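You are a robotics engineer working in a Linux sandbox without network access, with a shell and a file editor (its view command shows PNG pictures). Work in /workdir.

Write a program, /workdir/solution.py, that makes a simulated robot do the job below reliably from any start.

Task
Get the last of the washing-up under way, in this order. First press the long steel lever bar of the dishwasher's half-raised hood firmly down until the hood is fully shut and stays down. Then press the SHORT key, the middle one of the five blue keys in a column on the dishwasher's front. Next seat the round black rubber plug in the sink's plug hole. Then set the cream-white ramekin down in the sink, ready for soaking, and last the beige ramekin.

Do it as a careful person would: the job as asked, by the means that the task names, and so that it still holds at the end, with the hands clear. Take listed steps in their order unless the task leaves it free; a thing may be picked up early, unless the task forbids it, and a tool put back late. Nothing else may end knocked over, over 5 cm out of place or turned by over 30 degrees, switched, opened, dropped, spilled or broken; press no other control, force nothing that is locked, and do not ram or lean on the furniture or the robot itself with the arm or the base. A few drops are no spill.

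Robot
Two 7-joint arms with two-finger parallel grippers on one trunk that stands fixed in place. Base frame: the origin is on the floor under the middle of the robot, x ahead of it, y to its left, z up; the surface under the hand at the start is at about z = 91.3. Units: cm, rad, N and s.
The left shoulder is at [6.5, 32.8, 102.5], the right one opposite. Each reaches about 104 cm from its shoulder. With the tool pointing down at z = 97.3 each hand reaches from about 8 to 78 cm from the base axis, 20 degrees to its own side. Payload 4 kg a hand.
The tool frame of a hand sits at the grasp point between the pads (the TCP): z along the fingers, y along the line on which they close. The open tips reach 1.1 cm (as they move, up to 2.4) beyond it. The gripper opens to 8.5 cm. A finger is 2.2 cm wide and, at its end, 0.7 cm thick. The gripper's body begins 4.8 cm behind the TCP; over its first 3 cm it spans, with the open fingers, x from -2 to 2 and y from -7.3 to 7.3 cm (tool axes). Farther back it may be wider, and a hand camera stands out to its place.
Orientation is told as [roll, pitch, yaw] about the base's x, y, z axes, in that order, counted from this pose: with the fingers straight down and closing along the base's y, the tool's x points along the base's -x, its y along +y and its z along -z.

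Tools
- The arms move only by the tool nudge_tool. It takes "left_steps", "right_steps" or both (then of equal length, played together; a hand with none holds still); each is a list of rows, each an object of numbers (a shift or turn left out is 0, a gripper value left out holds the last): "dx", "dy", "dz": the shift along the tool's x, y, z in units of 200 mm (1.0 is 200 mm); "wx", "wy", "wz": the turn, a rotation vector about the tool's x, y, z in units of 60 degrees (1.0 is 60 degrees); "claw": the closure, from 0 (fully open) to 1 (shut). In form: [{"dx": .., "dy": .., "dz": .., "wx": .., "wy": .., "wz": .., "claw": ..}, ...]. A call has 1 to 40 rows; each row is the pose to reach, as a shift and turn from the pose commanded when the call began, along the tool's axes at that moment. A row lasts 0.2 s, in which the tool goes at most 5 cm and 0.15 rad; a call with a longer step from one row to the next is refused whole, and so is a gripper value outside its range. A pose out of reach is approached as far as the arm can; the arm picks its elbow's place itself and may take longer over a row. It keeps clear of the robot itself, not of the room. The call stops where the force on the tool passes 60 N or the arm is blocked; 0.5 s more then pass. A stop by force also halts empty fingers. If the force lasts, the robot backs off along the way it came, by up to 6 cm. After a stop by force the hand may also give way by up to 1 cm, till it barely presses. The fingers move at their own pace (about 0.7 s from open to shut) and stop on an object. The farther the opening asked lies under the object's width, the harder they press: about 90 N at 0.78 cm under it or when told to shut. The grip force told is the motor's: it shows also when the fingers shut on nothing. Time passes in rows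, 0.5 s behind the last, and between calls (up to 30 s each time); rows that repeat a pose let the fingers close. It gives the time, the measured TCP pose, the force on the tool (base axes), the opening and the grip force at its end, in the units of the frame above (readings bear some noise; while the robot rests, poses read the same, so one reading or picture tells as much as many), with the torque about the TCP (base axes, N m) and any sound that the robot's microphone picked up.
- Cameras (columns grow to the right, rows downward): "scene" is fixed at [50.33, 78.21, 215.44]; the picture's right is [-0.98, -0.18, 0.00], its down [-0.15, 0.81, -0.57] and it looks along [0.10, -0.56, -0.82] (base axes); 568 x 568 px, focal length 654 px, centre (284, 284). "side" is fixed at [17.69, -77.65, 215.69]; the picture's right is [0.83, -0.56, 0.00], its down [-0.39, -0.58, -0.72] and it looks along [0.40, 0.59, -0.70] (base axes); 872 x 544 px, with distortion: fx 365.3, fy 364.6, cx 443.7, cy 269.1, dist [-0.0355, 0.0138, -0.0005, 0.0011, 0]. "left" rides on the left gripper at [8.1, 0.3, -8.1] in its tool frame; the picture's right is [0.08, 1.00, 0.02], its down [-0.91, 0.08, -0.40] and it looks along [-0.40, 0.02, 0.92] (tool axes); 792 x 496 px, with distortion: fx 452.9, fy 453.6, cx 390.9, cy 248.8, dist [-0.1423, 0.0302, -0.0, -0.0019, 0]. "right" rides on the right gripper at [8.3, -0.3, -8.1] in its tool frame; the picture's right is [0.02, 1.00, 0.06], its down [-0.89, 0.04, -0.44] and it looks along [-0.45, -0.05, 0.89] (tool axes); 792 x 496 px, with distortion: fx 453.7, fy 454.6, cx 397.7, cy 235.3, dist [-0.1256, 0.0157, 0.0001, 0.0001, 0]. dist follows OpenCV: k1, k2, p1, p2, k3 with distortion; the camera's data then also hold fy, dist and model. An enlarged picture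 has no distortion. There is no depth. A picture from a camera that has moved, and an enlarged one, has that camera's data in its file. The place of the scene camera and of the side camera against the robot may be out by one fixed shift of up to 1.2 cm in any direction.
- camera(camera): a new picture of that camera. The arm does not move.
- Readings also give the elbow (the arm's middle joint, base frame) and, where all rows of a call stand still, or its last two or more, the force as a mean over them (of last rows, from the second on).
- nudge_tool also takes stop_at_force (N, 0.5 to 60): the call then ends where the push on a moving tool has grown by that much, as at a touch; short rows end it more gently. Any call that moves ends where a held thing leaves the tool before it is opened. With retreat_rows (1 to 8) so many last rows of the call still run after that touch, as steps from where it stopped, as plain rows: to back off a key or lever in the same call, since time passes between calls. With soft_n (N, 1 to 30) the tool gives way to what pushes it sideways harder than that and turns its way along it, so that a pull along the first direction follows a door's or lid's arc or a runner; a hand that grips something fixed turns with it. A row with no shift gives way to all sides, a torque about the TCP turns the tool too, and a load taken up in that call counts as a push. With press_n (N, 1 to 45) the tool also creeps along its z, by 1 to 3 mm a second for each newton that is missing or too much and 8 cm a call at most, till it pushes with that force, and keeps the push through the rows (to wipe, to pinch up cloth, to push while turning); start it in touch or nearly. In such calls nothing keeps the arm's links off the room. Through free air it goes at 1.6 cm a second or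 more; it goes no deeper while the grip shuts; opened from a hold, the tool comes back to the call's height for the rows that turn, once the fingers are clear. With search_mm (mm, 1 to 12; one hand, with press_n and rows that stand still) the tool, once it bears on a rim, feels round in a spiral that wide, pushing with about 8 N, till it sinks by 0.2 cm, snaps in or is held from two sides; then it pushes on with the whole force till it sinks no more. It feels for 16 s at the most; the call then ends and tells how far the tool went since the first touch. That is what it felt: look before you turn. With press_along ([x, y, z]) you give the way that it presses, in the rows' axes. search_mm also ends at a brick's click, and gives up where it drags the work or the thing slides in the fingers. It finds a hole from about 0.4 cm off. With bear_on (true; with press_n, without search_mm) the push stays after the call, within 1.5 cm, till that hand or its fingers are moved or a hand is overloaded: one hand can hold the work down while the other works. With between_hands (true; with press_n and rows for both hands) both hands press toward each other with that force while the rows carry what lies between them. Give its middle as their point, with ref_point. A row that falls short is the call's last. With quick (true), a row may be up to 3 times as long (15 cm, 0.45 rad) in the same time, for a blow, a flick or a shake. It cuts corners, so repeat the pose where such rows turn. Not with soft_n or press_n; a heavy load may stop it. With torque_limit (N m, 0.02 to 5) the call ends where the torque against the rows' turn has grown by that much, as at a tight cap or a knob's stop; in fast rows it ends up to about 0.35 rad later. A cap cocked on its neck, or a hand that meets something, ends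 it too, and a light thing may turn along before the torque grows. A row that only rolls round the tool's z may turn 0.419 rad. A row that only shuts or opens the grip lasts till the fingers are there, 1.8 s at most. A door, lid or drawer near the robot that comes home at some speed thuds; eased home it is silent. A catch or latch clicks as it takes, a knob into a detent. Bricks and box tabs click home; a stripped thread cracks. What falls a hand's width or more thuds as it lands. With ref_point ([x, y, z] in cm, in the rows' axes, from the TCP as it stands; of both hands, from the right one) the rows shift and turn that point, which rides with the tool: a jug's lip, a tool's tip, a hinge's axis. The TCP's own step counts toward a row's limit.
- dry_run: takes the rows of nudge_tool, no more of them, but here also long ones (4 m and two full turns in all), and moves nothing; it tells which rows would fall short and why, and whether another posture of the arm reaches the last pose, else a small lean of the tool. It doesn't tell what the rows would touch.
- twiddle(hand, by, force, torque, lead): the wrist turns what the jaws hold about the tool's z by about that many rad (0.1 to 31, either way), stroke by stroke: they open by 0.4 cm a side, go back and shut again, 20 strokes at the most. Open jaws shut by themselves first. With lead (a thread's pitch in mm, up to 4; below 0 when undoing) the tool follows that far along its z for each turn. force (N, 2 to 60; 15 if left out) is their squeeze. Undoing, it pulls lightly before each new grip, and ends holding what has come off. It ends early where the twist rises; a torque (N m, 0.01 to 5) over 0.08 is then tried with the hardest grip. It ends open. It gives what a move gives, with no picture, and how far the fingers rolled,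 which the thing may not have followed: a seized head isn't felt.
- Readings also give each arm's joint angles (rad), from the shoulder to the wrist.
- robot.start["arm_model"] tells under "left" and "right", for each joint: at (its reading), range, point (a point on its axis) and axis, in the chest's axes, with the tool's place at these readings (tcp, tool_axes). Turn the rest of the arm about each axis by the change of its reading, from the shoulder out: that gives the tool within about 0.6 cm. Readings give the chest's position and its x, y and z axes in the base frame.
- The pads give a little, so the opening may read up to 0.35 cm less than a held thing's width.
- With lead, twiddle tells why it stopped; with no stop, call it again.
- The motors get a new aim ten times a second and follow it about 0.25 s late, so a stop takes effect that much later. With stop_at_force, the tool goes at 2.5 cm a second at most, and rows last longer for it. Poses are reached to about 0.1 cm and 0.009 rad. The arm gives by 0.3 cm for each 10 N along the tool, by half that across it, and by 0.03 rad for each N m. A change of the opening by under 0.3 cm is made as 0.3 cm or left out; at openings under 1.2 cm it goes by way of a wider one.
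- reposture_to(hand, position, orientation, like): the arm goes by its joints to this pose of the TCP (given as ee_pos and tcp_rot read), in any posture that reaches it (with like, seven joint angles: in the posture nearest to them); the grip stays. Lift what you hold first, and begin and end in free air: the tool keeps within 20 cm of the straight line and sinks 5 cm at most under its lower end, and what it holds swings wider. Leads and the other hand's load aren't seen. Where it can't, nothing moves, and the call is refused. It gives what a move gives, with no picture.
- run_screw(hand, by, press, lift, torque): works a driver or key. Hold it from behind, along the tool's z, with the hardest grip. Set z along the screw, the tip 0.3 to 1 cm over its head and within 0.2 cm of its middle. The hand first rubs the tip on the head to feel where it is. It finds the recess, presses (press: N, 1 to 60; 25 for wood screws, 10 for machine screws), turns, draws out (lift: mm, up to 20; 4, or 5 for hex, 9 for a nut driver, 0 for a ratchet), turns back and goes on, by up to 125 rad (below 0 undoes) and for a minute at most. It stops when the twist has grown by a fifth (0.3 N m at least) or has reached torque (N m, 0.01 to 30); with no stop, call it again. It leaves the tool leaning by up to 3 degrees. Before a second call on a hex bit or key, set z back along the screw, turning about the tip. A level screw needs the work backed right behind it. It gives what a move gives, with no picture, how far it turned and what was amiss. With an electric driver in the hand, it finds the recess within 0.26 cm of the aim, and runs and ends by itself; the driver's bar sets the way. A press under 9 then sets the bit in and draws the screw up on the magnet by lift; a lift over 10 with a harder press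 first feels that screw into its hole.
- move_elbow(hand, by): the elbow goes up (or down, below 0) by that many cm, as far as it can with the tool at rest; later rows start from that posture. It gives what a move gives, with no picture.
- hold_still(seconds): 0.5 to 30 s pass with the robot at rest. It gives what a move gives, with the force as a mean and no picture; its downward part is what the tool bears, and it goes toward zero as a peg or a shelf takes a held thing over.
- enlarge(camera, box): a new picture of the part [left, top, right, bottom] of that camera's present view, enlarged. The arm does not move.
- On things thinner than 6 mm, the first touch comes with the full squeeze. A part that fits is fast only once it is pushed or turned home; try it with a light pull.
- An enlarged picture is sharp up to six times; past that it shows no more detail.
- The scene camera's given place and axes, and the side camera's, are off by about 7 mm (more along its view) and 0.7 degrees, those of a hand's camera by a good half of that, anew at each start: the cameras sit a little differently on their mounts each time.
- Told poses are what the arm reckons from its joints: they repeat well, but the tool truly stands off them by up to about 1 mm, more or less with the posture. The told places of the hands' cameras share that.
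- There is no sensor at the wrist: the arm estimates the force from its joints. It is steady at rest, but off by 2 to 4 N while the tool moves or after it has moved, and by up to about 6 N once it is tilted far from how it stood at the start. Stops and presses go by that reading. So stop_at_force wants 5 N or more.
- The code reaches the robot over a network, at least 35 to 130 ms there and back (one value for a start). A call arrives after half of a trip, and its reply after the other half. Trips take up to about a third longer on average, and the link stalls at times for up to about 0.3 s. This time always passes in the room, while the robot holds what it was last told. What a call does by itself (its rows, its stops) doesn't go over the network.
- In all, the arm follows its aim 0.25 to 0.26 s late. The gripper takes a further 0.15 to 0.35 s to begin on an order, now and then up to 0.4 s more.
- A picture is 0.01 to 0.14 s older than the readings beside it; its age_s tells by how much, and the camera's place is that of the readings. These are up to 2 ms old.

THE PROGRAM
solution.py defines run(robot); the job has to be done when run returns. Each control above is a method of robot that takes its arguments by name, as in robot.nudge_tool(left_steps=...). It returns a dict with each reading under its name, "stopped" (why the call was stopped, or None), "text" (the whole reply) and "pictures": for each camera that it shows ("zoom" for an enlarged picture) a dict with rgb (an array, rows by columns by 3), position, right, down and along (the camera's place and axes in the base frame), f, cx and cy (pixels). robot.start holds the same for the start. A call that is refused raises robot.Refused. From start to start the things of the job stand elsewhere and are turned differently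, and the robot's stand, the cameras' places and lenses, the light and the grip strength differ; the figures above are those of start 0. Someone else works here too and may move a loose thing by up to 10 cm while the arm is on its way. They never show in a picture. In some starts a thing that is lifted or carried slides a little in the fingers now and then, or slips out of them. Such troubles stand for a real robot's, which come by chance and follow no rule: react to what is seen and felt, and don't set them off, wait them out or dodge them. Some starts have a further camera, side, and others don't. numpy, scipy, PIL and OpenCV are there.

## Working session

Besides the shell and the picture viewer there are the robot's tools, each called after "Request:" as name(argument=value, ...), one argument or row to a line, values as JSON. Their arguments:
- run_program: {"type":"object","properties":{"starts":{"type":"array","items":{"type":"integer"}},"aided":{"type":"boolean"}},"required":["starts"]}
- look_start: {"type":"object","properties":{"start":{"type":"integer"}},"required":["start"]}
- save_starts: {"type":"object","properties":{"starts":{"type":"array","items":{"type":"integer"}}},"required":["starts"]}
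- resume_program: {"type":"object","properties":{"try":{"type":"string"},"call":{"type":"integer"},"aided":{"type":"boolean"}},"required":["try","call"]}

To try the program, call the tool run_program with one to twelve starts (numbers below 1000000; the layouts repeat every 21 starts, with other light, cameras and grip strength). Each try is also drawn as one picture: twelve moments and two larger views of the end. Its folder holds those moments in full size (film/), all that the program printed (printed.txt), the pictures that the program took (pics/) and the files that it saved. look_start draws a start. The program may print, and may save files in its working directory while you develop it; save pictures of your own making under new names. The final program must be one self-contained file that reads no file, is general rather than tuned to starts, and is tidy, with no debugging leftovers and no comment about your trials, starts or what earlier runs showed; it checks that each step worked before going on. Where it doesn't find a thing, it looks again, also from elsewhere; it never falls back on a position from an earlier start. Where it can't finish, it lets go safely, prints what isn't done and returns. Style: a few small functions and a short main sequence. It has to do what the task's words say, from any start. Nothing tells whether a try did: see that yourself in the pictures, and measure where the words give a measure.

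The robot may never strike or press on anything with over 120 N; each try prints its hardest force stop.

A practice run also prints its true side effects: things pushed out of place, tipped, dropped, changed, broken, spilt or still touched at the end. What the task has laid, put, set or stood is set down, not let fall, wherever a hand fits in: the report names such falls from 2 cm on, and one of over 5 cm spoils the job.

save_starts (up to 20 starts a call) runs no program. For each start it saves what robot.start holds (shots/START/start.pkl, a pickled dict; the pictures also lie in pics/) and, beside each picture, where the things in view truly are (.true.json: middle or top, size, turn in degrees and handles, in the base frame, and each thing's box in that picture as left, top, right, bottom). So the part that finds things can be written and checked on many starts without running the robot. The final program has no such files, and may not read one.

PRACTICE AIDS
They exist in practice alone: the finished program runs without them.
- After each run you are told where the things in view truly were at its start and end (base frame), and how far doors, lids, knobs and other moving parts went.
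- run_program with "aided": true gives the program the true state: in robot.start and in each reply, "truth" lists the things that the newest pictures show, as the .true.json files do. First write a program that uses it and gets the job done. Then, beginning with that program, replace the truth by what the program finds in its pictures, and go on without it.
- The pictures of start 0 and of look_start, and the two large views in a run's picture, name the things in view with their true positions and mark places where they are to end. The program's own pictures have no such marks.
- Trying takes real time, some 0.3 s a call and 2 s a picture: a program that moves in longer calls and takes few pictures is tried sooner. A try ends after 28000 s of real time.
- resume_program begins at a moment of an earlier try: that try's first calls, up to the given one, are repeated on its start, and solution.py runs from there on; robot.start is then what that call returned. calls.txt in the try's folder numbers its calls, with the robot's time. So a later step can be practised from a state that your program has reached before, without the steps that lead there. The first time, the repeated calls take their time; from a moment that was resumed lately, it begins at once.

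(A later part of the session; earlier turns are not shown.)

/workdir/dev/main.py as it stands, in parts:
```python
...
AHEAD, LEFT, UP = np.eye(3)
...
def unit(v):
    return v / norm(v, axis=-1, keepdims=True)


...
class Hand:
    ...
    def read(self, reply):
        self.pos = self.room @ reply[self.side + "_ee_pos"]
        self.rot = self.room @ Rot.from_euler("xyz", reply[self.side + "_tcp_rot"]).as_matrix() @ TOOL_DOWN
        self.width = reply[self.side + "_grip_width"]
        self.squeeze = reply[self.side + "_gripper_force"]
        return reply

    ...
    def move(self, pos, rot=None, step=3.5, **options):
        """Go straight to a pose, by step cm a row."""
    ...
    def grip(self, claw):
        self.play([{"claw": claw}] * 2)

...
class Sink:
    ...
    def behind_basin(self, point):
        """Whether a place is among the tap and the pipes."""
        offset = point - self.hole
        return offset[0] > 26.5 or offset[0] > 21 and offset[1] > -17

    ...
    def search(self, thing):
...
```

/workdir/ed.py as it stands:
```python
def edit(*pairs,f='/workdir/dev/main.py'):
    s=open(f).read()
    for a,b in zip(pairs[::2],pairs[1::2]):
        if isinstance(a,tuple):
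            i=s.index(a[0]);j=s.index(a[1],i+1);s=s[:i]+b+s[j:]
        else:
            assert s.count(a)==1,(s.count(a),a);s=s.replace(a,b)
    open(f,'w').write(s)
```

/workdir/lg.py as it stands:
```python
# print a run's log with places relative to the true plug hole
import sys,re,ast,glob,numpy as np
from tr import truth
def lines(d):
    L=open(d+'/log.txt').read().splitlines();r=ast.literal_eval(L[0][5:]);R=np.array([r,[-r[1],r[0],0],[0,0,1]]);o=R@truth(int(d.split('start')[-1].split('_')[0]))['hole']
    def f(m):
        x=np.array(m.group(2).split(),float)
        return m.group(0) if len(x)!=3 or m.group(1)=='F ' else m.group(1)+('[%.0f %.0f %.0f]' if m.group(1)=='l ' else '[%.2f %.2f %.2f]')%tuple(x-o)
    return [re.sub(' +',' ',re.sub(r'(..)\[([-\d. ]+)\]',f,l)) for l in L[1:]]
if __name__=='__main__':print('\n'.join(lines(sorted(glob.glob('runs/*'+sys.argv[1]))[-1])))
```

```bash
cd /workdir && python3 - <<'E'
import glob,re,collections
C=collections.Counter()
for f in glob.glob('runs/01[27]*/log.txt'):
    L=open(f).read().splitlines();i=[k for k,l in enumerate(L) if 'press_bar_down' in l][0]
    C[tuple((l.split('STOP')[1].split(':',1)[1][:38] if 'STOP' in l else 'reach' if 'reach' in l else '-') for l in L[:i] if re.search(r' l .* w 2\.',l))[4:7]]+=1
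for k,v in C.items():print(v,k)
E
grep -h "STOP" runs/009*/log.txt runs/011*/log.txt | grep " l .* w 2\." | sed 's/.*STOP[^:]*://' | cut -c1-40 | sort | uniq -c; python3 lg.py 017_start2005 | grep -E "^4[0-3] " | cut -c1-230
```

```text
16 ('-', ' the force on the tool changed by as m', ' the force on the tool changed by as m')
5 ('-', ' the force on the tool changed by as m', ' the arm was blocked (hand on somethin')
1 ('-', ' the arm was blocked (hand on somethin', ' the arm was blocked (hand on somethin')
2 ('-', ' the force on the tool changed by as m', 'reach')
     10  the arm was blocked (hand on something 
     13  the force on the tool changed by as muc
      1  the held thing left the tool; the comma
40 nudge_ l 81.8 [-52.31 49.35 52.22] F [1. 0. 4.] w 2.47 q [ 1.7 -0.8 2.2 2.2 -2. 1.1 1.5] el [-101 33 69] 
41 nudge_ l 89.1 [-50.37 49.33 48.57] F [-8. -0. 5.] w 2.47 q [ 1.9 -1.1 2.2 2.2 -2. 1.2 1.8] el [-100 41 58] STOP row 34 (left hand): the force on the tool changed by as much as was asked; the {'heard': 'thud'}
42 nudge_ l 94.0 [-50.22 49.34 48.56] F [-8. -2. 1.] w 2.47 q [ 1.9 -1.2 2.2 2.2 -2. 1.3 1.8] el [-99 43 54] STOP row 22 (left hand): the arm was blocked (hand on something outside); the comman 
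43 nudge_ l 96.2 [-50.23 49.36 48.55] F [-5. 1. -0.] w 8.53 q [ 1.9 -1.2 2.2 2.2 -2. 1.3 1.8] el [-99 43 54] 
```

```bash
cd /workdir && cat > e5.py <<'E'
from ed import edit
edit('''hand.move(hand.pos - 1.5 * UP, step=0.1, stop_at_force=22)''','''hand.move(hand.pos - 2.5 * UP, step=0.1, stop_at_force=22)''',
('''    def behind_basin(self, point):''','''    def clearance'''),'',
('''        swerve, tap_end =''','''        def crowding'''),
'''        swerve, tap_end = TAKES[misses % len(TAKES)]
        if back > 28.5 and side > tap_end:  # under the tap's handle
            return 3 + swerve, 76
        if back > 26.5 or back > 21 and side > -17:  # among the tap and the pipes
            return np.degrees(np.arctan2(side + 27, 29)) + swerve, np.interp(side, (-21, -17), (58, 67))

''',
'''        place = self.places[thing]
        offset = place - self.hole
''','''        place = self.places[thing]
        back, side, _ = place - self.hole
''',
'''CLEAR, FAINT =''','''TAKES = [(0, -15.3), (8, -13.5), (-8, -18)]  # in turn: a change of heading, and where the tap's handle may end
CLEAR, FAINT =''',
('''    way, stopped = -UP, False''','''    hand.grip(0.0)
    return home'''),
'''    way, last_stop, home = -UP, None, False
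    for _ in range(14):
        if not 1.5 < hand.width < 4:
            break
        before = hand.pos
        stop = hand.move(before + 10 * way, step=0.3, soft_n=8, stop_at_force=45)["stopped"]
        if norm(hand.pos - before) < 1:
            home = bool(stop or last_stop) and hand.width > 1.5
            break
        way, last_stop = unit(hand.pos - before + 0.5 * way), stop
''')
E
python3 e5.py && awk 'length>120' dev/main.py; wc -l dev/main.py; cp dev/main.py dev/main_v5.py; cp dev/main.py solution.py; python3 -c "import solution"; grep -n "behind_basin\|offset\[" solution.py; grep -n "open(\|print(" solution.py
```

```text
667 dev/main.py
665:        print(f"Stopped: {trouble}. Not done: {'; '.join(to_do)}.")
```

Request:
run_program(
  starts=[5000,5002,5005,5006,5008,5009,5010,5011,5012,5013,5017,5019],
)

```text
start 5000: the program ran to its end; ended at 311 s after 177 calls; force stops 0; side effects: none; picture: runs/023_start5000/film.png
truly, at the start (base frame, cm): hood handle middle [96.0, 35.4, 151.9], turned to 30.0 degrees (shut 0.0, open 60.0); short wash key middle [64.3, 26.6, 68.9], slid to -0.0 (shut 0.0, open 0.2); sink plug middle [56.6, -63.5, 92.6], turned -134.0 degrees; plug hole top [66.7, -34.2, 62.2], turned -134.0 degrees; ramekin middle [38.6, -46.2, 92.7], turned -134.0 degrees; sink top [66.7, -34.2, 62.2], turned -134.0 degrees; ramekin middle [47.7, -55.2, 92.7], turned -130.0 degrees; microfibre cloth middle [47.7, -18.8, 92.0], its own corners [[47.1, -6.9, 90.1], [46.6, -7.7, 91.8], [59.4, -18.7, 89.5], [58.2, -17.7, 88.1]], 46% lying open; microfibre cloth middle [58.1, -9.1, 91.8], its own corners [[54.4, 0.8, 91.3], [55.4, -0.3, 93.5], [67.6, -11.3, 90.1], [65.9, -7.9, 87.5]], 48% lying open; yellow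 pail middle [20.3, -65.2, 99.4], turned -18.0 degrees
truly, at the end (base frame, cm): hood handle middle [100.4, 31.2, 125.9], turned to -0.0 degrees (shut 0.0, open 60.0); short wash key middle [64.3, 26.6, 68.9], slid to -0.0 (shut 0.0, open 0.2); sink plug middle [66.8, -34.3, 63.7], turned -77.0 degrees; plug hole top [66.7, -34.2, 62.2], turned -134.0 degrees; ramekin middle [56.7, -38.7, 63.8], turned -67.0 degrees; sink top [66.7, -34.2, 62.2], turned -134.0 degrees; ramekin middle [66.8, -45.5, 63.8], turned -123.0 degrees; drain key middle [64.3, 26.6, 74.1], slid to -0.0 (shut 0.0, open 0.2); long wash key middle [64.3, 26.6, 71.5], slid to -0.0 (shut 0.0, open 0.2); rinse key middle [64.3, 26.6, 66.3], slid to -0.0 (shut 0.0, open 0.2); power key middle [64.3, 26.6, 63.5], slid to -0.0 (shut 0.0, open 0.2); microfibre cloth middle [47.7, -18.8, 92.0], its own corners [[47.1, -6.9, 90.1], [46.6, -7.7, 91.8], [59.4, -18.7, 89.5], [58.2, -17.7, 88.1]], 46% lying open; chrysanthemum head middle [71.4, 66.1, 66.4], turned -142.0 degrees; wilted leaves middle [63.9, 72.4, 65.5], turned -142.0 degrees; wilted flower middle [78.0, 69.0, 65.7], turned -143.0 degrees; crumpled paper towel middle [69.0, 78.2, 67.7], turned -143.0 degrees
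truly, parts that move: hood handle turns from 0 (shut) to 60 (open) degrees: 30 at the start, -0 to 30 on the way, -0 at the end; short wash key slides from 0 (shut) to 2 (open) mm: -0 at the start, -0 to 2 on the way, -0 at the end; drain key slides from 0 (shut) to 2 (open) mm: -0 at the start, -0 to -0 on the way, -0 at the end; long wash key slides from 0 (shut) to 2 (open) mm: -0 at the start, -0 to -0 on the way, -0 at the end; rinse key slides from 0 (shut) to 2 (open) mm: -0 at the start, -0 to -0 on the way, -0 at the end; power key slides from 0 (shut) to 2 (open) mm: -0 at the start, -0 to -0 on the way, -0 at the end; right slide block turns from -2 (shut) to 62 (open) degrees: 30 at the start, -0 to 30 on the way, -0 at the end; dishwasher hood slides from 0 (shut) to 495 (open) mm: 243.8 at the start, 0.3 to 243.8 on the way, 0.3 at the end

start 5002: the program ran to its end; ended at 354 s after 197 calls; force stops 0; side effects: none; picture: runs/023_start5002/film.png
truly, at the start (base frame, cm): hood handle middle [94.1, 35.8, 151.4], turned to 30.0 degrees (shut 0.0, open 60.0); short wash key middle [62.4, 26.6, 68.4], slid to -0.0 (shut 0.0, open 0.2); sink plug middle [74.6, -63.4, 92.1], turned -22.0 degrees; plug hole top [65.4, -34.1, 61.8], turned -134.0 degrees; ramekin middle [43.9, -52.5, 92.2], turned -134.0 degrees; sink top [65.4, -34.1, 61.8], turned -134.0 degrees; ramekin middle [53.2, -61.5, 92.2], turned -134.0 degrees; microfibre cloth middle [46.2, -18.9, 91.5], its own corners [[45.5, -7.0, 89.6], [45.1, -7.8, 91.3], [57.9, -18.7, 89.0], [56.8, -17.7, 87.6]], 46% lying open; funnel middle [19.4, -55.6, 97.8], turned 127.0 degrees; overflow pipe middle [33.4, -66.5, 101.7], turned -166.0 degrees; microfibre cloth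 middle [56.5, -9.1, 91.3], its own corners [[52.7, 0.8, 90.8], [53.8, -0.3, 93.1], [66.1, -11.2, 89.6], [64.3, -7.8, 87.0]], 48% lying open
truly, at the end (base frame, cm): hood handle middle [98.5, 31.6, 125.4], turned to -0.0 degrees (shut 0.0, open 60.0); short wash key middle [62.4, 26.6, 68.4], slid to -0.0 (shut 0.0, open 0.2); sink plug middle [65.6, -34.0, 63.2], turned 18.0 degrees; plug hole top [65.4, -34.1, 61.8], turned -134.0 degrees; ramekin middle [59.7, -42.6, 63.3], turned -126.0 degrees; sink top [65.4, -34.1, 61.8], turned -134.0 degrees; ramekin middle [75.5, -38.0, 63.3], turned -101.0 degrees; drain key middle [62.4, 26.6, 73.6], slid to -0.0 (shut 0.0, open 0.2); long wash key middle [62.4, 26.6, 71.0], slid to -0.0 (shut 0.0, open 0.2); rinse key middle [62.4, 26.6, 65.9], slid to -0.0 (shut 0.0, open 0.2); power key middle [62.4, 26.6, 63.1], slid to -0.0 (shut 0.0, open 0.2); microfibre cloth middle [46.2, -18.9, 91.5], its own corners [[45.5, -7.0, 89.6], [45.1, -7.8, 91.3], [57.9, -18.7, 89.0], [56.8, -17.7, 87.6]], 46% lying open; overflow pipe middle [33.4, -66.5, 101.7], turned -166.0 degrees; chrysanthemum head middle [68.6, 68.3, 66.1], turned -141.0 degrees; wilted leaves middle [61.1, 74.5, 65.1], turned -141.0 degrees; funnel middle [19.4, -55.6, 97.8], turned 127.0 degrees
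truly, parts that move: hood handle turns from 0 (shut) to 60 (open) degrees: 30 at the start, -0 to 30 on the way, -0 at the end; short wash key slides from 0 (shut) to 2 (open) mm: -0 at the start, -0 to 2 on the way, -0 at the end; drain key slides from 0 (shut) to 2 (open) mm: -0 at the start, -0 to -0 on the way, -0 at the end; long wash key slides from 0 (shut) to 2 (open) mm: -0 at the start, -0 to -0 on the way, -0 at the end; rinse key slides from 0 (shut) to 2 (open) mm: -0 at the start, -0 to -0 on the way, -0 at the end; power key slides from 0 (shut) to 2 (open) mm: -0 at the start, -0 to -0 on the way, -0 at the end; right slide block turns from -2 (shut) to 62 (open) degrees: 30 at the start, -0 to 30 on the way, -0 at the end; dishwasher hood slides from 0 (shut) to 495 (open) mm: 243.7 at the start, 26.4 to 243.7 on the way, 26.4 at the end

start 5005: the program ran to its end; ended at 325 s after 180 calls; force stops 0; side effects: none; picture: runs/023_start5005/film.png
truly, at the start (base frame, cm): hood handle middle [102.2, 22.6, 151.2], turned to 30.0 degrees (shut 0.0, open 60.0); short wash key middle [69.8, 16.9, 68.2], slid to -0.0 (shut 0.0, open 0.2); sink plug middle [58.6, -78.1, 91.9], turned 41.0 degrees; plug hole top [66.3, -43.8, 61.5], turned -140.0 degrees; ramekin middle [42.3, -59.2, 91.9], turned 120.0 degrees; sink top [66.3, -43.8, 61.5], turned -140.0 degrees; ramekin middle [48.4, -66.5, 91.9], turned -146.0 degrees; microfibre cloth middle [48.9, -26.7, 91.3], its own corners [[49.4, -14.8, 89.3], [48.9, -15.5, 91.1], [60.5, -27.7, 88.8], [59.4, -26.6, 87.3]], 46% lying open; microfibre cloth middle [60.1, -18.0, 91.1], its own corners [[57.4, -7.8, 90.5], [58.3, -9.0, 92.8], [69.4, -21.2, 89.4], [68.0, -17.6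, 86.8]], 48% lying open; lid middle [28.3, -72.2, 103.5], turned -160.0 degrees; stain powder tub middle [28.3, -72.2, 97.4], turned -160.0 degrees
truly, at the end (base frame, cm): hood handle middle [106.1, 17.9, 125.1], turned to -0.0 degrees (shut 0.0, open 60.0); short wash key middle [69.8, 16.9, 68.2], slid to -0.0 (shut 0.0, open 0.2); sink plug middle [66.3, -43.7, 63.0], turned 97.0 degrees; plug hole top [66.3, -43.8, 61.5], turned -140.0 degrees; ramekin middle [61.0, -53.3, 63.0], turned 128.0 degrees; sink top [66.3, -43.8, 61.5], turned -140.0 degrees; ramekin middle [75.6, -48.8, 63.0], turned -108.0 degrees; drain key middle [69.8, 16.9, 73.4], slid to -0.0 (shut 0.0, open 0.2); long wash key middle [69.8, 16.9, 70.8], slid to -0.0 (shut 0.0, open 0.2); rinse key middle [69.8, 16.9, 65.6], slid to -0.0 (shut 0.0, open 0.2); power key middle [69.8, 16.9, 62.8], slid to -0.0 (shut 0.0, open 0.2); microfibre cloth middle [48.9, -26.7, 91.3], its own corners [[49.4, -14.8, 89.3], [48.9, -15.5, 91.1], [60.5, -27.7, 88.8], [59.4, -26.6, 87.3]], 46% lying open; chrysanthemum head middle [80.4, 57.6, 65.7], turned -147.0 degrees; lid middle [28.3, -72.2, 103.5], turned -160.0 degrees; wilted leaves middle [73.6, 64.6, 64.8], turned -147.0 degrees; stain powder tub middle [28.3, -72.2, 97.4], turned -160.0 degrees
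truly, parts that move: hood handle turns from 0 (shut) to 60 (open) degrees: 30 at the start, -0 to 30 on the way, -0 at the end; short wash key slides from 0 (shut) to 2 (open) mm: -0 at the start, -0 to 2 on the way, -0 at the end; drain key slides from 0 (shut) to 2 (open) mm: -0 at the start, -0 to -0 on the way, -0 at the end; long wash key slides from 0 (shut) to 2 (open) mm: -0 at the start, -0 to -0 on the way, -0 at the end; rinse key slides from 0 (shut) to 2 (open) mm: -0 at the start, -0 to -0 on the way, -0 at the end; power key slides from 0 (shut) to 2 (open) mm: -0 at the start, -0 to -0 on the way, -0 at the end; right slide block turns from -2 (shut) to 62 (open) degrees: 30 at the start, -0 to 30 on the way, -0 at the end; dishwasher hood slides from 0 (shut) to 495 (open) mm: 87.4 at the start, 0.3 to 87.4 on the way, 0.3 at the end

start 5006: the program ran to its end; ended at 344 s after 191 calls; force stops 0; side effects: none; picture: runs/023_start5006/film.png
truly, at the start (base frame, cm): hood handle middle [100.1, 18.9, 151.1], turned to 30.0 degrees (shut 0.0, open 60.0); short wash key middle [67.6, 13.7, 68.1], slid to -0.0 (shut 0.0, open 0.2); sink plug middle [57.5, -83.5, 91.8], turned -78.0 degrees; plug hole top [63.1, -46.9, 61.4], turned -141.0 degrees; ramekin middle [26.9, -46.6, 91.8], turned 49.0 degrees; sink top [63.1, -46.9, 61.4], turned -141.0 degrees; ramekin middle [45.9, -70.2, 91.8], turned -70.0 degrees; microfibre cloth middle [46.0, -29.5, 91.2], its own corners [[46.7, -17.6, 89.2], [46.2, -18.3, 91.0], [57.6, -30.7, 88.7], [56.5, -29.6, 87.2]], 46% lying open; microfibre cloth middle [57.4, -21.0, 91.0], its own corners [[54.8, -10.8, 90.4], [55.7, -12.0, 92.7], [66.6, -24.3, 89.3], [65.2, -20.7,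 86.7]], 48% lying open; overflow pipe middle [23.5, -63.5, 101.4], turned -88.0 degrees; scouring sponge middle [67.5, -12.1, 92.6]
truly, at the end (base frame, cm): hood handle middle [104.0, 14.2, 125.0], turned to -0.0 degrees (shut 0.0, open 60.0); short wash key middle [67.6, 13.7, 68.1], slid to -0.0 (shut 0.0, open 0.2); sink plug middle [63.0, -47.1, 62.9], turned -20.0 degrees; plug hole top [63.1, -46.9, 61.4], turned -141.0 degrees; ramekin middle [51.1, -51.4, 62.9], turned 58.0 degrees; sink top [63.1, -46.9, 61.4], turned -141.0 degrees; ramekin middle [61.8, -58.3, 62.9], turned -67.0 degrees; drain key middle [67.6, 13.7, 73.3], slid to -0.0 (shut 0.0, open 0.2); long wash key middle [67.6, 13.7, 70.7], slid to -0.0 (shut 0.0, open 0.2); overflow pipe middle [23.5, -63.5, 101.4], turned -88.0 degrees; rinse key middle [67.6, 13.7, 65.5], slid to -0.0 (shut 0.0, open 0.2); power key middle [67.6, 13.7, 62.7], slid to -0.0 (shut 0.0, open 0.2); microfibre cloth middle [46.0, -29.5, 91.2], its own corners [[46.7, -17.6, 89.2], [46.2, -18.3, 91.0], [57.6, -30.7, 88.7], [56.5, -29.6, 87.2]], 46% lying open; mug middle [31.6, -81.2, 95.8], turned -70.0 degrees; spray tap spout middle [72.9, -68.4, 126.5], turned to 0.0 degrees (shut 0.0, open 60.0); crumpled paper towel middle [77.1, 65.8, 66.7], turned -148.0 degrees
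truly, parts that move: hood handle turns from 0 (shut) to 60 (open) degrees: 30 at the start, -0 to 30 on the way, -0 at the end; short wash key slides from 0 (shut) to 2 (open) mm: -0 at the start, -0 to 2 on the way, -0 at the end; drain key slides from 0 (shut) to 2 (open) mm: -0 at the start, -0 to -0 on the way, -0 at the end; long wash key slides from 0 (shut) to 2 (open) mm: -0 at the start, -0 to -0 on the way, -0 at the end; rinse key slides from 0 (shut) to 2 (open) mm: -0 at the start, -0 to -0 on the way, -0 at the end; power key slides from 0 (shut) to 2 (open) mm: -0 at the start, -0 to -0 on the way, -0 at the end; right slide block turns from -2 (shut) to 62 (open) degrees: 30 at the start, -0 to 30 on the way, -0 at the end; dishwasher hood slides from 0 (shut) to 495 (open) mm: 140.1 at the start, 0.3 to 140.1 on the way, 0.3 at the end

start 5008: the program ran to its end; ended at 356 s after 201 calls; force stops 0; side effects: none; picture: runs/023_start5008/film.png
truly, at the start (base frame, cm): hood handle middle [92.3, 41.6, 151.6], turned to 30.0 degrees (shut 0.0, open 60.0); short wash key middle [60.9, 31.5, 68.6], slid to -0.0 (shut 0.0, open 0.2); sink plug middle [80.6, -60.0, 92.2], turned -3.0 degrees; plug hole top [65.7, -29.1, 61.9], turned -132.0 degrees; ramekin middle [42.3, -46.0, 92.3], turned -134.0 degrees; sink top [65.7, -29.1, 61.9], turned -132.0 degrees; ramekin middle [51.4, -54.2, 92.3], turned -132.0 degrees; microfibre cloth middle [46.1, -14.5, 91.7], its own corners [[45.0, -2.6, 89.7], [44.6, -3.4, 91.4], [57.8, -13.9, 89.2], [56.6, -13.0, 87.7]], 46% lying open; lid middle [19.7, -58.1, 103.9], turned -59.0 degrees; stain powder tub middle [19.7, -58.1, 97.8], turned -59.0 degrees; microfibre cloth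 middle [56.1, -4.4, 91.5], its own corners [[52.0, 5.3, 90.9], [53.1, 4.3, 93.2], [65.7, -6.2, 89.8], [63.8, -2.9, 87.2]], 48% lying open; scouring sponge middle [64.8, 6.0, 93.1]
truly, at the end (base frame, cm): hood handle middle [96.8, 37.5, 125.5], turned to -0.0 degrees (shut 0.0, open 60.0); short wash key middle [60.9, 31.5, 68.6], slid to -0.0 (shut 0.0, open 0.2); sink plug middle [65.7, -29.3, 63.4], turned 56.0 degrees; plug hole top [65.7, -29.1, 61.9], turned -132.0 degrees; ramekin middle [55.8, -34.0, 63.4], turned -68.0 degrees; sink top [65.7, -29.1, 61.9], turned -132.0 degrees; ramekin middle [66.1, -40.5, 63.4], turned -125.0 degrees; drain key middle [60.9, 31.5, 73.8], slid to -0.0 (shut 0.0, open 0.2); long wash key middle [60.9, 31.5, 71.2], slid to -0.0 (shut 0.0, open 0.2); rinse key middle [60.9, 31.5, 66.0], slid to -0.0 (shut 0.0, open 0.2); power key middle [60.9, 31.5, 63.2], slid to -0.0 (shut 0.0, open 0.2); microfibre cloth middle [46.1, -14.5, 91.7], its own corners [[45.0, -2.6, 89.7], [44.6, -3.4, 91.4], [57.8, -13.9, 89.2], [56.6, -13.0, 87.7]], 46% lying open; lid middle [19.7, -58.1, 103.9], turned -59.0 degrees; spray tap spout middle [78.7, -48.8, 127.0], turned to 0.0 degrees (shut 0.0, open 60.0); stain powder tub middle [19.7, -58.1, 97.8], turned -59.0 degrees; microfibre cloth middle [56.1, -4.4, 91.5], its own corners [[52.0, 5.3, 90.9], [53.1, 4.3, 93.2], [65.7, -6.2, 89.8], [63.8, -2.9, 87.2]], 48% lying open
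truly, parts that move: hood handle turns from 0 (shut) to 60 (open) degrees: 30 at the start, -0 to 30 on the way, -0 at the end; short wash key slides from 0 (shut) to 2 (open) mm: -0 at the start, -0 to 2 on the way, -0 at the end; drain key slides from 0 (shut) to 2 (open) mm: -0 at the start, -0 to -0 on the way, -0 at the end; long wash key slides from 0 (shut) to 2 (open) mm: -0 at the start, -0 to -0 on the way, -0 at the end; rinse key slides from 0 (shut) to 2 (open) mm: -0 at the start, -0 to -0 on the way, -0 at the end; power key slides from 0 (shut) to 2 (open) mm: -0 at the start, -0 to -0 on the way, -0 at the end; right slide block turns from -2 (shut) to 62 (open) degrees: 30 at the start, -0 to 30 on the way, -0 at the end; dishwasher hood slides from 0 (shut) to 495 (open) mm: 140.7 at the start, 0.3 to 140.7 on the way, 0.3 at the end

start 5009: the program ran to its end; ended at 346 s after 201 calls; force stops 0; side effects: none; picture: runs/023_start5009/film.png
truly, at the start (base frame, cm): hood handle middle [93.7, 44.8, 151.7], turned to 30.0 degrees (shut 0.0, open 60.0); short wash key middle [62.9, 32.9, 68.8], slid to -0.0 (shut 0.0, open 0.2); sink plug middle [85.5, -53.6, 92.4], turned -139.0 degrees; plug hole top [71.2, -27.3, 62.1], turned -129.0 degrees; ramekin middle [45.8, -43.0, 92.5], turned 49.0 degrees; sink top [71.2, -27.3, 62.1], turned -129.0 degrees; ramekin middle [56.3, -51.6, 92.5], turned -135.0 degrees; cutlery basket middle [29.0, -54.2, 97.9], turned -133.0 degrees; microfibre cloth middle [50.8, -13.8, 91.9], its own corners [[49.0, -2.1, 89.9], [48.7, -2.9, 91.6], [62.4, -12.6, 89.3], [61.2, -11.8, 87.9]], 46% lying open; mug middle [44.5, -68.5, 96.4], turned 26.0 degrees; microfibre cloth middle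 [60.2, -3.2, 91.6], its own corners [[55.5, 6.3, 91.1], [56.7, 5.3, 93.4], [69.9, -4.5, 89.9], [67.8, -1.2, 87.3]], 48% lying open; scouring sponge middle [68.2, 7.7, 93.3]
truly, at the end (base frame, cm): hood handle middle [98.4, 41.0, 125.7], turned to -0.0 degrees (shut 0.0, open 60.0); short wash key middle [62.9, 32.9, 68.8], slid to -0.0 (shut 0.0, open 0.2); sink plug middle [71.3, -27.3, 63.5], turned -106.0 degrees; plug hole top [71.2, -27.3, 62.1], turned -129.0 degrees; ramekin middle [67.9, -37.5, 63.6], turned 57.0 degrees; sink top [71.2, -27.3, 62.1], turned -129.0 degrees; ramekin middle [81.4, -30.5, 63.6], turned -98.0 degrees; drain key middle [62.9, 32.9, 74.0], slid to -0.0 (shut 0.0, open 0.2); long wash key middle [62.9, 32.9, 71.4], slid to -0.0 (shut 0.0, open 0.2); rinse key middle [62.9, 32.9, 66.2], slid to -0.0 (shut 0.0, open 0.2); power key middle [62.9, 32.9, 63.4], slid to -0.0 (shut 0.0, open 0.2); microfibre cloth middle [50.8, -13.8, 91.9], its own corners [[49.0, -2.1, 89.9], [48.7, -2.9, 91.6], [62.4, -12.6, 89.3], [61.2, -11.8, 87.9]], 46% lying open; chrysanthemum head middle [65.5, 74.9, 66.5], turned -136.0 degrees; wilted leaves middle [57.4, 80.5, 65.4], turned -136.0 degrees; cutlery basket middle [29.0, -54.2, 97.9], turned -133.0 degrees; wilted flower middle [71.8, 78.5, 65.5], turned -136.0 degrees
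truly, parts that move: hood handle turns from 0 (shut) to 60 (open) degrees: 30 at the start, -0 to 30 on the way, -0 at the end; short wash key slides from 0 (shut) to 2 (open) mm: -0 at the start, -0 to 2 on the way, -0 at the end; drain key slides from 0 (shut) to 2 (open) mm: -0 at the start, -0 to -0 on the way, -0 at the end; long wash key slides from 0 (shut) to 2 (open) mm: -0 at the start, -0 to -0 on the way, -0 at the end; rinse key slides from 0 (shut) to 2 (open) mm: -0 at the start, -0 to -0 on the way, -0 at the end; power key slides from 0 (shut) to 2 (open) mm: -0 at the start, -0 to -0 on the way, -0 at the end; right slide block turns from -2 (shut) to 62 (open) degrees: 30 at the start, -0 to 30 on the way, -0 at the end; dishwasher hood slides from 0 (shut) to 495 (open) mm: 243.8 at the start, 0.3 to 243.8 on the way, 0.3 at the end

start 5010: the program ran to its end; ended at 322 s after 189 calls; force stops 0; side effects: none; picture: runs/023_start5010/film.png
truly, at the start (base frame, cm): hood handle middle [95.2, 22.1, 151.4], turned to 30.0 degrees (shut 0.0, open 60.0); short wash key middle [62.6, 17.3, 68.4], slid to -0.0 (shut 0.0, open 0.2); sink plug middle [39.7, -66.0, 92.1], turned -141.0 degrees; plug hole top [57.5, -43.3, 61.8], turned -141.0 degrees; ramekin middle [22.2, -43.0, 92.2], turned 36.0 degrees; sink top [57.5, -43.3, 61.8], turned -141.0 degrees; ramekin middle [31.5, -55.7, 92.2], turned 49.0 degrees; microfibre cloth middle [40.5, -25.7, 91.5], its own corners [[41.4, -13.8, 89.6], [40.8, -14.5, 91.3], [52.1, -27.0, 89.0], [51.1, -25.9, 87.6]], 46% lying open; microfibre cloth middle [52.0, -17.3, 91.3], its own corners [[49.6, -7.1, 90.8], [50.5, -8.3, 93.1], [61.2, -20.7, 89.6], [59.9, -17.1, 87.0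]], 48% lying open; scouring sponge middle [62.2, -8.5, 92.9]
truly, at the end (base frame, cm): hood handle middle [99.0, 17.3, 125.4], turned to -0.0 degrees (shut 0.0, open 60.0); short wash key middle [62.6, 17.3, 68.4], slid to -0.0 (shut 0.0, open 0.2); sink plug middle [57.4, -43.4, 63.3], turned -84.0 degrees; plug hole top [57.5, -43.3, 61.8], turned -141.0 degrees; ramekin middle [45.4, -47.7, 63.3], turned 43.0 degrees; sink top [57.5, -43.3, 61.8], turned -141.0 degrees; ramekin middle [54.8, -52.9, 63.3], turned 57.0 degrees; drain key middle [62.6, 17.3, 73.6], slid to -0.0 (shut 0.0, open 0.2); long wash key middle [62.6, 17.3, 71.0], slid to -0.0 (shut 0.0, open 0.2); rinse key middle [62.6, 17.3, 65.9], slid to -0.0 (shut 0.0, open 0.2); power key middle [62.6, 17.3, 63.1], slid to -0.0 (shut 0.0, open 0.2); microfibre cloth middle [40.5, -25.7, 91.5], its own corners [[41.4, -13.8, 89.6], [40.8, -14.5, 91.3], [52.1, -27.0, 89.0], [51.1, -25.9, 87.6]], 46% lying open; spray tap spout middle [67.0, -64.9, 126.8], turned to 0.0 degrees (shut 0.0, open 60.0); microfibre cloth middle [52.0, -17.3, 91.3], its own corners [[49.6, -7.1, 90.8], [50.5, -8.3, 93.1], [61.2, -20.7, 89.6], [59.9, -17.1, 87.0]], 48% lying open; chrysanthemum head middle [65.8, 76.2, 67.9], turned -158.0 degrees; stopcock stop tap middle [53.6, -84.7, 118.4], turned to 85.0 degrees (shut 0.0, open 85.0)
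truly, parts that move: hood handle turns from 0 (shut) to 60 (open) degrees: 30 at the start, -0 to 30 on the way, -0 at the end; short wash key slides from 0 (shut) to 2 (open) mm: -0 at the start, -0 to 2 on the way, -0 at the end; drain key slides from 0 (shut) to 2 (open) mm: -0 at the start, -0 to -0 on the way, -0 at the end; long wash key slides from 0 (shut) to 2 (open) mm: -0 at the start, -0 to -0 on the way, -0 at the end; rinse key slides from 0 (shut) to 2 (open) mm: -0 at the start, -0 to -0 on the way, -0 at the end; power key slides from 0 (shut) to 2 (open) mm: -0 at the start, -0 to -0 on the way, -0 at the end; bin lid turns from 0 (shut) to 93 (open) degrees: 15.1 at the start, 15.1 to 15.1 on the way, 15.1 at the end; right slide block turns from -2 (shut) to 62 (open) degrees: 30 at the start, -0 to 30 on the way, -0 at the end

start 5011: the program ran to its end; ended at 415 s after 238 calls; force stops 0; side effects: none; picture: runs/023_start5011/film.png
truly, at the start (base frame, cm): hood handle middle [91.6, 16.2, 152.3], turned to 30.0 degrees (shut 0.0, open 60.0); short wash key middle [59.0, 11.3, 69.3], slid to -0.0 (shut 0.0, open 0.2); sink plug middle [52.4, -91.2, 93.0], turned 80.0 degrees; plug hole top [54.0, -49.3, 62.6], turned -141.0 degrees; ramekin middle [22.3, -54.5, 93.1], turned -129.0 degrees; sink top [54.0, -49.3, 62.6], turned -141.0 degrees; ramekin middle [30.3, -64.9, 93.1], turned -137.0 degrees; microfibre cloth middle [37.0, -31.7, 92.4], its own corners [[37.8, -19.8, 90.5], [37.3, -20.6, 92.2], [48.6, -33.0, 89.9], [47.6, -31.9, 88.5]], 46% lying open; microfibre cloth middle [48.5, -23.3, 92.2], its own corners [[46.0, -13.1, 91.7], [46.9, -14.3, 93.9], [57.7, -26.7, 90.5], [56.4, -23.1, 87.9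]], 48% lying open; scouring sponge middle [58.7, -14.5, 93.8]; overflow pipe middle [5.4, -62.2, 102.6], turned 156.0 degrees
truly, at the end (base frame, cm): hood handle middle [95.4, 11.4, 126.3], turned to -0.0 degrees (shut 0.0, open 60.0); short wash key middle [59.0, 11.3, 69.3], slid to -0.0 (shut 0.0, open 0.2); sink plug middle [54.0, -49.3, 64.1], turned 141.0 degrees; plug hole top [54.0, -49.3, 62.6], turned -141.0 degrees; ramekin middle [41.9, -53.5, 64.2], turned -120.0 degrees; sink top [54.0, -49.3, 62.6], turned -141.0 degrees; ramekin middle [50.0, -60.2, 64.2], turned -129.0 degrees; drain key middle [59.0, 11.3, 74.5], slid to -0.0 (shut 0.0, open 0.2); long wash key middle [59.0, 11.3, 71.9], slid to -0.0 (shut 0.0, open 0.2); rinse key middle [59.0, 11.3, 66.7], slid to -0.0 (shut 0.0, open 0.2); power key middle [59.0, 11.3, 63.9], slid to -0.0 (shut 0.0, open 0.2); microfibre cloth middle [37.0, -31.7, 92.4], its own corners [[37.8, -19.8, 90.5], [37.3, -20.6, 92.2], [48.6, -33.0, 89.9], [47.6, -31.9, 88.5]], 46% lying open; chrysanthemum head middle [70.7, 51.7, 67.0], turned -149.0 degrees; lid middle [14.0, -75.6, 104.7], turned -138.0 degrees; overflow pipe middle [5.4, -62.3, 102.6], turned 158.0 degrees; stain powder tub middle [14.0, -75.6, 98.5], turned -138.0 degrees
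truly, parts that move: hood handle turns from 0 (shut) to 60 (open) degrees: 30 at the start, -0 to 30 on the way, -0 at the end; short wash key slides from 0 (shut) to 2 (open) mm: -0 at the start, -0 to 2 on the way, -0 at the end; drain key slides from 0 (shut) to 2 (open) mm: -0 at the start, -0 to -0 on the way, -0 at the end; long wash key slides from 0 (shut) to 2 (open) mm: -0 at the start, -0 to -0 on the way, -0 at the end; rinse key slides from 0 (shut) to 2 (open) mm: -0 at the start, -0 to -0 on the way, -0 at the end; power key slides from 0 (shut) to 2 (open) mm: -0 at the start, -0 to -0 on the way, -0 at the end; right slide block turns from -2 (shut) to 62 (open) degrees: 30 at the start, -0 to 30 on the way, -0 at the end; dishwasher hood slides from 0 (shut) to 495 (open) mm: 194.2 at the start, 0.3 to 194.2 on the way, 0.3 at the end

start 5012: the program ran to its end; ended at 324 s after 180 calls; force stops 0; side effects: none; picture: runs/023_start5012/film.png
truly, at the start (base frame, cm): hood handle middle [93.4, 28.8, 151.4], turned to 30.0 degrees (shut 0.0, open 60.0); short wash key middle [61.2, 21.6, 68.4], slid to -0.0 (shut 0.0, open 0.2); sink plug middle [57.6, -76.6, 92.0], turned -89.0 degrees; plug hole top [60.4, -39.2, 61.7], turned -137.0 degrees; ramekin middle [32.1, -50.0, 92.1], turned -136.0 degrees; sink top [60.4, -39.2, 61.7], turned -137.0 degrees; ramekin middle [39.8, -58.6, 92.1], turned -141.0 degrees; microfibre cloth middle [42.2, -22.8, 91.5], its own corners [[42.2, -10.8, 89.5], [41.7, -11.6, 91.2], [53.9, -23.3, 88.9], [52.8, -22.3, 87.5]], 46% lying open; microfibre cloth middle [53.1, -13.6, 91.3], its own corners [[49.9, -3.6, 90.7], [50.9, -4.7, 93.0], [62.5, -16.4, 89.6], [60.9, -12.8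, 87.0]], 48% lying open; tumbler middle [11.2, -54.2, 95.9], turned 126.0 degrees; scouring sponge middle [62.7, -4.1, 92.9]; mug middle [23.4, -72.4, 96.0], turned -44.0 degrees
truly, at the end (base frame, cm): hood handle middle [97.5, 24.3, 125.3], turned to -0.0 degrees (shut 0.0, open 60.0); short wash key middle [61.2, 21.6, 68.4], slid to -0.0 (shut 0.0, open 0.2); sink plug middle [60.5, -39.1, 63.3], turned -31.0 degrees; plug hole top [60.4, -39.2, 61.7], turned -137.0 degrees; ramekin middle [48.5, -44.2, 63.2], turned -128.0 degrees; sink top [60.4, -39.2, 61.7], turned -137.0 degrees; ramekin middle [58.1, -51.7, 63.2], turned -134.0 degrees; drain key middle [61.2, 21.6, 73.6], slid to -0.0 (shut 0.0, open 0.2); long wash key middle [61.2, 21.6, 71.0], slid to -0.0 (shut 0.0, open 0.2); rinse key middle [61.2, 21.6, 65.8], slid to -0.0 (shut 0.0, open 0.2); power key middle [61.2, 21.6, 63.0], slid to -0.0 (shut 0.0, open 0.2); microfibre cloth middle [42.2, -22.8, 91.5], its own corners [[42.2, -10.8, 89.5], [41.7, -11.6, 91.2], [53.9, -23.3, 88.9], [52.8, -22.3, 87.5]], 46% lying open; chrysanthemum head middle [72.6, 63.3, 65.9], turned -144.0 degrees; wilted leaves middle [65.2, 68.9, 65.0], turned -145.0 degrees; tumbler middle [11.2, -54.2, 95.9], turned 126.0 degrees; mug middle [23.4, -72.4, 96.0], turned -44.0 degrees
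truly, parts that move: hood handle turns from 0 (shut) to 60 (open) degrees: 30 at the start, -0 to 30 on the way, -0 at the end; short wash key slides from 0 (shut) to 2 (open) mm: -0 at the start, -0 to 2 on the way, -0 at the end; drain key slides from 0 (shut) to 2 (open) mm: -0 at the start, -0 to -0 on the way, -0 at the end; long wash key slides from 0 (shut) to 2 (open) mm: -0 at the start, -0 to -0 on the way, -0 at the end; rinse key slides from 0 (shut) to 2 (open) mm: -0 at the start, -0 to -0 on the way, -0 at the end; power key slides from 0 (shut) to 2 (open) mm: -0 at the start, -0 to -0 on the way, -0 at the end; right slide block turns from -2 (shut) to 62 (open) degrees: 30 at the start, -0 to 30 on the way, -0 at the end; dishwasher hood slides from 0 (shut) to 495 (open) mm: 243.8 at the start, 0.3 to 243.8 on the way, 0.3 at the end

start 5013: the program ran to its end; ended at 317 s after 177 calls; force stops 0; side effects: none; picture: runs/023_start5013/film.png
truly, at the start (base frame, cm): hood handle middle [94.6, 47.5, 152.4], turned to 30.0 degrees (shut 0.0, open 60.0); short wash key middle [63.6, 36.4, 69.4], slid to -0.0 (shut 0.0, open 0.2); sink plug middle [61.6, -53.3, 93.1], turned 132.0 degrees; plug hole top [70.3, -24.0, 62.7], turned -130.0 degrees; ramekin middle [35.1, -30.4, 93.1], turned 15.0 degrees; sink top [70.3, -24.0, 62.7], turned -130.0 degrees; ramekin middle [50.5, -44.3, 93.1], turned -130.0 degrees; microfibre cloth middle [50.2, -10.0, 92.5], its own corners [[48.7, 1.8, 90.5], [48.4, 1.0, 92.3], [61.9, -9.1, 90.0], [60.6, -8.2, 88.5]], 46% lying open; lid middle [40.1, -66.6, 120.4], turned -20.0 degrees; machine detergent can middle [40.1, -66.6, 106.8], turned -20.0 degrees; scouring sponge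 middle [68.2, 11.1, 93.9]
truly, at the end (base frame, cm): hood handle middle [99.2, 43.6, 126.3], turned to -0.0 degrees (shut 0.0, open 60.0); short wash key middle [63.6, 36.4, 69.4], slid to -0.0 (shut 0.0, open 0.2); sink plug middle [70.3, -24.1, 64.2], turned -169.0 degrees; plug hole top [70.3, -24.0, 62.7], turned -130.0 degrees; ramekin middle [59.3, -30.6, 64.2], turned 22.0 degrees; sink top [70.3, -24.0, 62.7], turned -130.0 degrees; ramekin middle [68.1, -35.6, 64.2], turned -123.0 degrees; drain key middle [63.6, 36.4, 74.6], slid to -0.0 (shut 0.0, open 0.2); long wash key middle [63.6, 36.4, 72.0], slid to -0.0 (shut 0.0, open 0.2); rinse key middle [63.6, 36.4, 66.8], slid to -0.0 (shut 0.0, open 0.2); power key middle [63.6, 36.4, 64.0], slid to -0.0 (shut 0.0, open 0.2); microfibre cloth middle [50.2, -10.0, 92.5], its own corners [[48.7, 1.8, 90.5], [48.4, 1.0, 92.3], [61.9, -9.1, 90.0], [60.6, -8.2, 88.5]], 46% lying open; lid middle [40.1, -66.6, 120.4], turned -20.0 degrees; spray tap spout middle [83.8, -43.3, 127.8], turned to 0.0 degrees (shut 0.0, open 60.0); machine detergent can middle [40.1, -66.6, 106.8], turned -20.0 degrees; microfibre cloth middle [59.9, 0.4, 92.3], its own corners [[55.5, 10.0, 91.7], [56.6, 9.0, 94.0], [69.5, -1.1, 90.6], [67.6, 2.2, 88.0]], 48% lying open
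truly, parts that move: hood handle turns from 0 (shut) to 60 (open) degrees: 30 at the start, -0 to 30 on the way, -0 at the end; short wash key slides from 0 (shut) to 2 (open) mm: -0 at the start, -0 to 2 on the way, -0 at the end; drain key slides from 0 (shut) to 2 (open) mm: -0 at the start, -0 to -0 on the way, -0 at the end; long wash key slides from 0 (shut) to 2 (open) mm: -0 at the start, -0 to -0 on the way, -0 at the end; rinse key slides from 0 (shut) to 2 (open) mm: -0 at the start, -0 to -0 on the way, -0 at the end; power key slides from 0 (shut) to 2 (open) mm: -0 at the start, -0 to -0 on the way, -0 at the end; right slide block turns from -2 (shut) to 62 (open) degrees: 30 at the start, -0 to 30 on the way, -0 at the end; dishwasher hood slides from 0 (shut) to 495 (open) mm: 243.8 at the start, 0.3 to 243.8 on the way, 0.3 at the end

start 5017: the program ran to its end; ended at 357 s after 206 calls; force stops 0; side effects: none; picture: runs/023_start5017/film.png
truly, at the start (base frame, cm): hood handle middle [91.3, 37.3, 151.4], turned to 30.0 degrees (shut 0.0, open 60.0); short wash key middle [59.9, 27.1, 68.4], slid to -0.0 (shut 0.0, open 0.2); sink plug middle [74.0, -68.7, 92.1], turned 148.0 degrees; plug hole top [65.0, -33.5, 61.7], turned -132.0 degrees; ramekin middle [29.7, -38.0, 92.1], turned -161.0 degrees; sink top [65.0, -33.5, 61.7], turned -132.0 degrees; ramekin middle [53.3, -60.7, 92.1], turned 149.0 degrees; microfibre cloth middle [45.3, -19.0, 91.5], its own corners [[44.2, -7.1, 89.6], [43.8, -7.9, 91.3], [57.0, -18.4, 89.0], [55.8, -17.5, 87.5]], 46% lying open; microfibre cloth middle [55.3, -8.8, 91.3], its own corners [[51.1, 0.9, 90.8], [52.2, -0.2, 93.0], [64.9, -10.6, 89.6], [63.0, -7.3, 87.0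]], 48% lying open; tumbler middle [42.4, -70.6, 95.9], turned -41.0 degrees
truly, at the end (base frame, cm): hood handle middle [95.8, 33.2, 125.4], turned to -0.0 degrees (shut 0.0, open 60.0); short wash key middle [59.9, 27.1, 68.4], slid to -0.0 (shut 0.0, open 0.2); sink plug middle [65.0, -33.6, 63.2], turned -162.0 degrees; plug hole top [65.0, -33.5, 61.7], turned -132.0 degrees; ramekin middle [53.8, -39.9, 63.2], turned -153.0 degrees; sink top [65.0, -33.5, 61.7], turned -132.0 degrees; ramekin middle [65.7, -44.9, 63.2], turned 158.0 degrees; drain key middle [59.9, 27.1, 73.6], slid to -0.0 (shut 0.0, open 0.2); long wash key middle [59.9, 27.1, 71.0], slid to -0.0 (shut 0.0, open 0.2); rinse key middle [59.9, 27.1, 65.8], slid to -0.0 (shut 0.0, open 0.2); power key middle [59.9, 27.1, 63.0], slid to -0.0 (shut 0.0, open 0.2); microfibre cloth middle [45.3, -19.0, 91.5], its own corners [[44.2, -7.1, 89.6], [43.8, -7.9, 91.3], [57.0, -18.4, 89.0], [55.8, -17.5, 87.5]], 46% lying open; tumbler middle [42.4, -70.6, 95.9], turned -41.0 degrees; spray tap spout middle [78.0, -53.2, 126.8], turned to 0.0 degrees (shut 0.0, open 60.0); microfibre cloth middle [55.3, -8.8, 91.3], its own corners [[51.1, 0.9, 90.8], [52.2, -0.2, 93.0], [64.9, -10.6, 89.6], [63.0, -7.3, 87.0]], 48% lying open; wilted leaves middle [60.5, 82.4, 65.3], turned -146.0 degrees
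truly, parts that move: hood handle turns from 0 (shut) to 60 (open) degrees: 30 at the start, -0 to 30 on the way, -0 at the end; short wash key slides from 0 (shut) to 2 (open) mm: -0 at the start, -0 to 2 on the way, -0 at the end; drain key slides from 0 (shut) to 2 (open) mm: -0 at the start, -0 to -0 on the way, -0 at the end; long wash key slides from 0 (shut) to 2 (open) mm: -0 at the start, -0 to -0 on the way, -0 at the end; rinse key slides from 0 (shut) to 2 (open) mm: -0 at the start, -0 to -0 on the way, -0 at the end; power key slides from 0 (shut) to 2 (open) mm: -0 at the start, -0 to -0 on the way, -0 at the end; right slide block turns from -2 (shut) to 62 (open) degrees: 30 at the start, -0 to 30 on the way, -0 at the end; dishwasher hood slides from 0 (shut) to 495 (open) mm: 243.8 at the start, 0.3 to 243.8 on the way, 0.3 at the end

start 5019: the program ran to its end; ended at 343 s after 195 calls; force stops 0; side effects: none; picture: runs/023_start5019/film.png
truly, at the start (base frame, cm): hood handle middle [102.4, 37.0, 152.0], turned to 30.0 degrees (shut 0.0, open 60.0); short wash key middle [70.7, 28.1, 69.1], slid to -0.0 (shut 0.0, open 0.2); sink plug middle [75.7, -73.0, 92.7], turned 41.0 degrees; plug hole top [73.2, -32.7, 62.4], turned -134.0 degrees; ramekin middle [40.9, -40.4, 92.8], turned -138.0 degrees; sink top [73.2, -32.7, 62.4], turned -134.0 degrees; ramekin middle [51.0, -50.5, 92.8], turned -152.0 degrees; microfibre cloth middle [54.2, -17.3, 92.2], its own corners [[53.5, -5.4, 90.2], [53.1, -6.2, 91.9], [65.8, -17.2, 89.6], [64.7, -16.2, 88.2]], 46% lying open; cutlery basket middle [42.6, -71.1, 98.2], turned -107.0 degrees; microfibre cloth middle [64.5, -7.6, 91.9], its own corners [[60.8, 2.3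, 91.4], [61.8, 1.2, 93.7], [74.1, -9.8, 90.2], [72.3, -6.3, 87.6]], 48% lying open
truly, at the end (base frame, cm): hood handle middle [106.8, 32.8, 126.0], turned to -0.0 degrees (shut 0.0, open 60.0); short wash key middle [70.7, 28.1, 69.1], slid to -0.0 (shut 0.0, open 0.2); sink plug middle [73.2, -32.6, 63.8], turned 102.0 degrees; plug hole top [73.2, -32.7, 62.4], turned -134.0 degrees; ramekin middle [63.1, -37.1, 63.9], turned -71.0 degrees; sink top [73.2, -32.7, 62.4], turned -134.0 degrees; ramekin middle [73.3, -44.0, 63.9], turned -139.0 degrees; drain key middle [70.7, 28.1, 74.3], slid to -0.0 (shut 0.0, open 0.2); long wash key middle [70.7, 28.1, 71.7], slid to -0.0 (shut 0.0, open 0.2); rinse key middle [70.7, 28.1, 66.5], slid to -0.0 (shut 0.0, open 0.2); power key middle [70.7, 28.1, 63.7], slid to -0.0 (shut 0.0, open 0.2); microfibre cloth middle [54.2, -17.3, 92.2], its own corners [[53.5, -5.4, 90.2], [53.1, -6.2, 91.9], [65.8, -17.2, 89.6], [64.7, -16.2, 88.2]], 46% lying open; chrysanthemum head middle [73.9, 77.0, 68.4], turned -134.0 degrees; wilted leaves middle [66.9, 81.7, 67.4], turned -147.0 degrees; cutlery basket middle [42.6, -71.1, 98.2], turned -107.0 degrees; spray tap spout middle [85.4, -52.8, 127.5], turned to 0.0 degrees (shut 0.0, open 60.0)
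truly, parts that move: hood handle turns from 0 (shut) to 60 (open) degrees: 30 at the start, -0 to 30 on the way, -0 at the end; short wash key slides from 0 (shut) to 2 (open) mm: -0 at the start, -0 to 2 on the way, -0 at the end; drain key slides from 0 (shut) to 2 (open) mm: -0 at the start, -0 to -0 on the way, -0 at the end; long wash key slides from 0 (shut) to 2 (open) mm: -0 at the start, -0 to -0 on the way, -0 at the end; rinse key slides from 0 (shut) to 2 (open) mm: -0 at the start, -0 to -0 on the way, -0 at the end; power key slides from 0 (shut) to 2 (open) mm: -0 at the start, -0 to -0 on the way, -0 at the end; bin lid turns from 0 (shut) to 93 (open) degrees: 9.6 at the start, 9.6 to 9.6 on the way, 9.6 at the end; right slide block turns from -2 (shut) to 62 (open) degrees: 30 at the start, -0 to 30 on the way, -0 at the end
```

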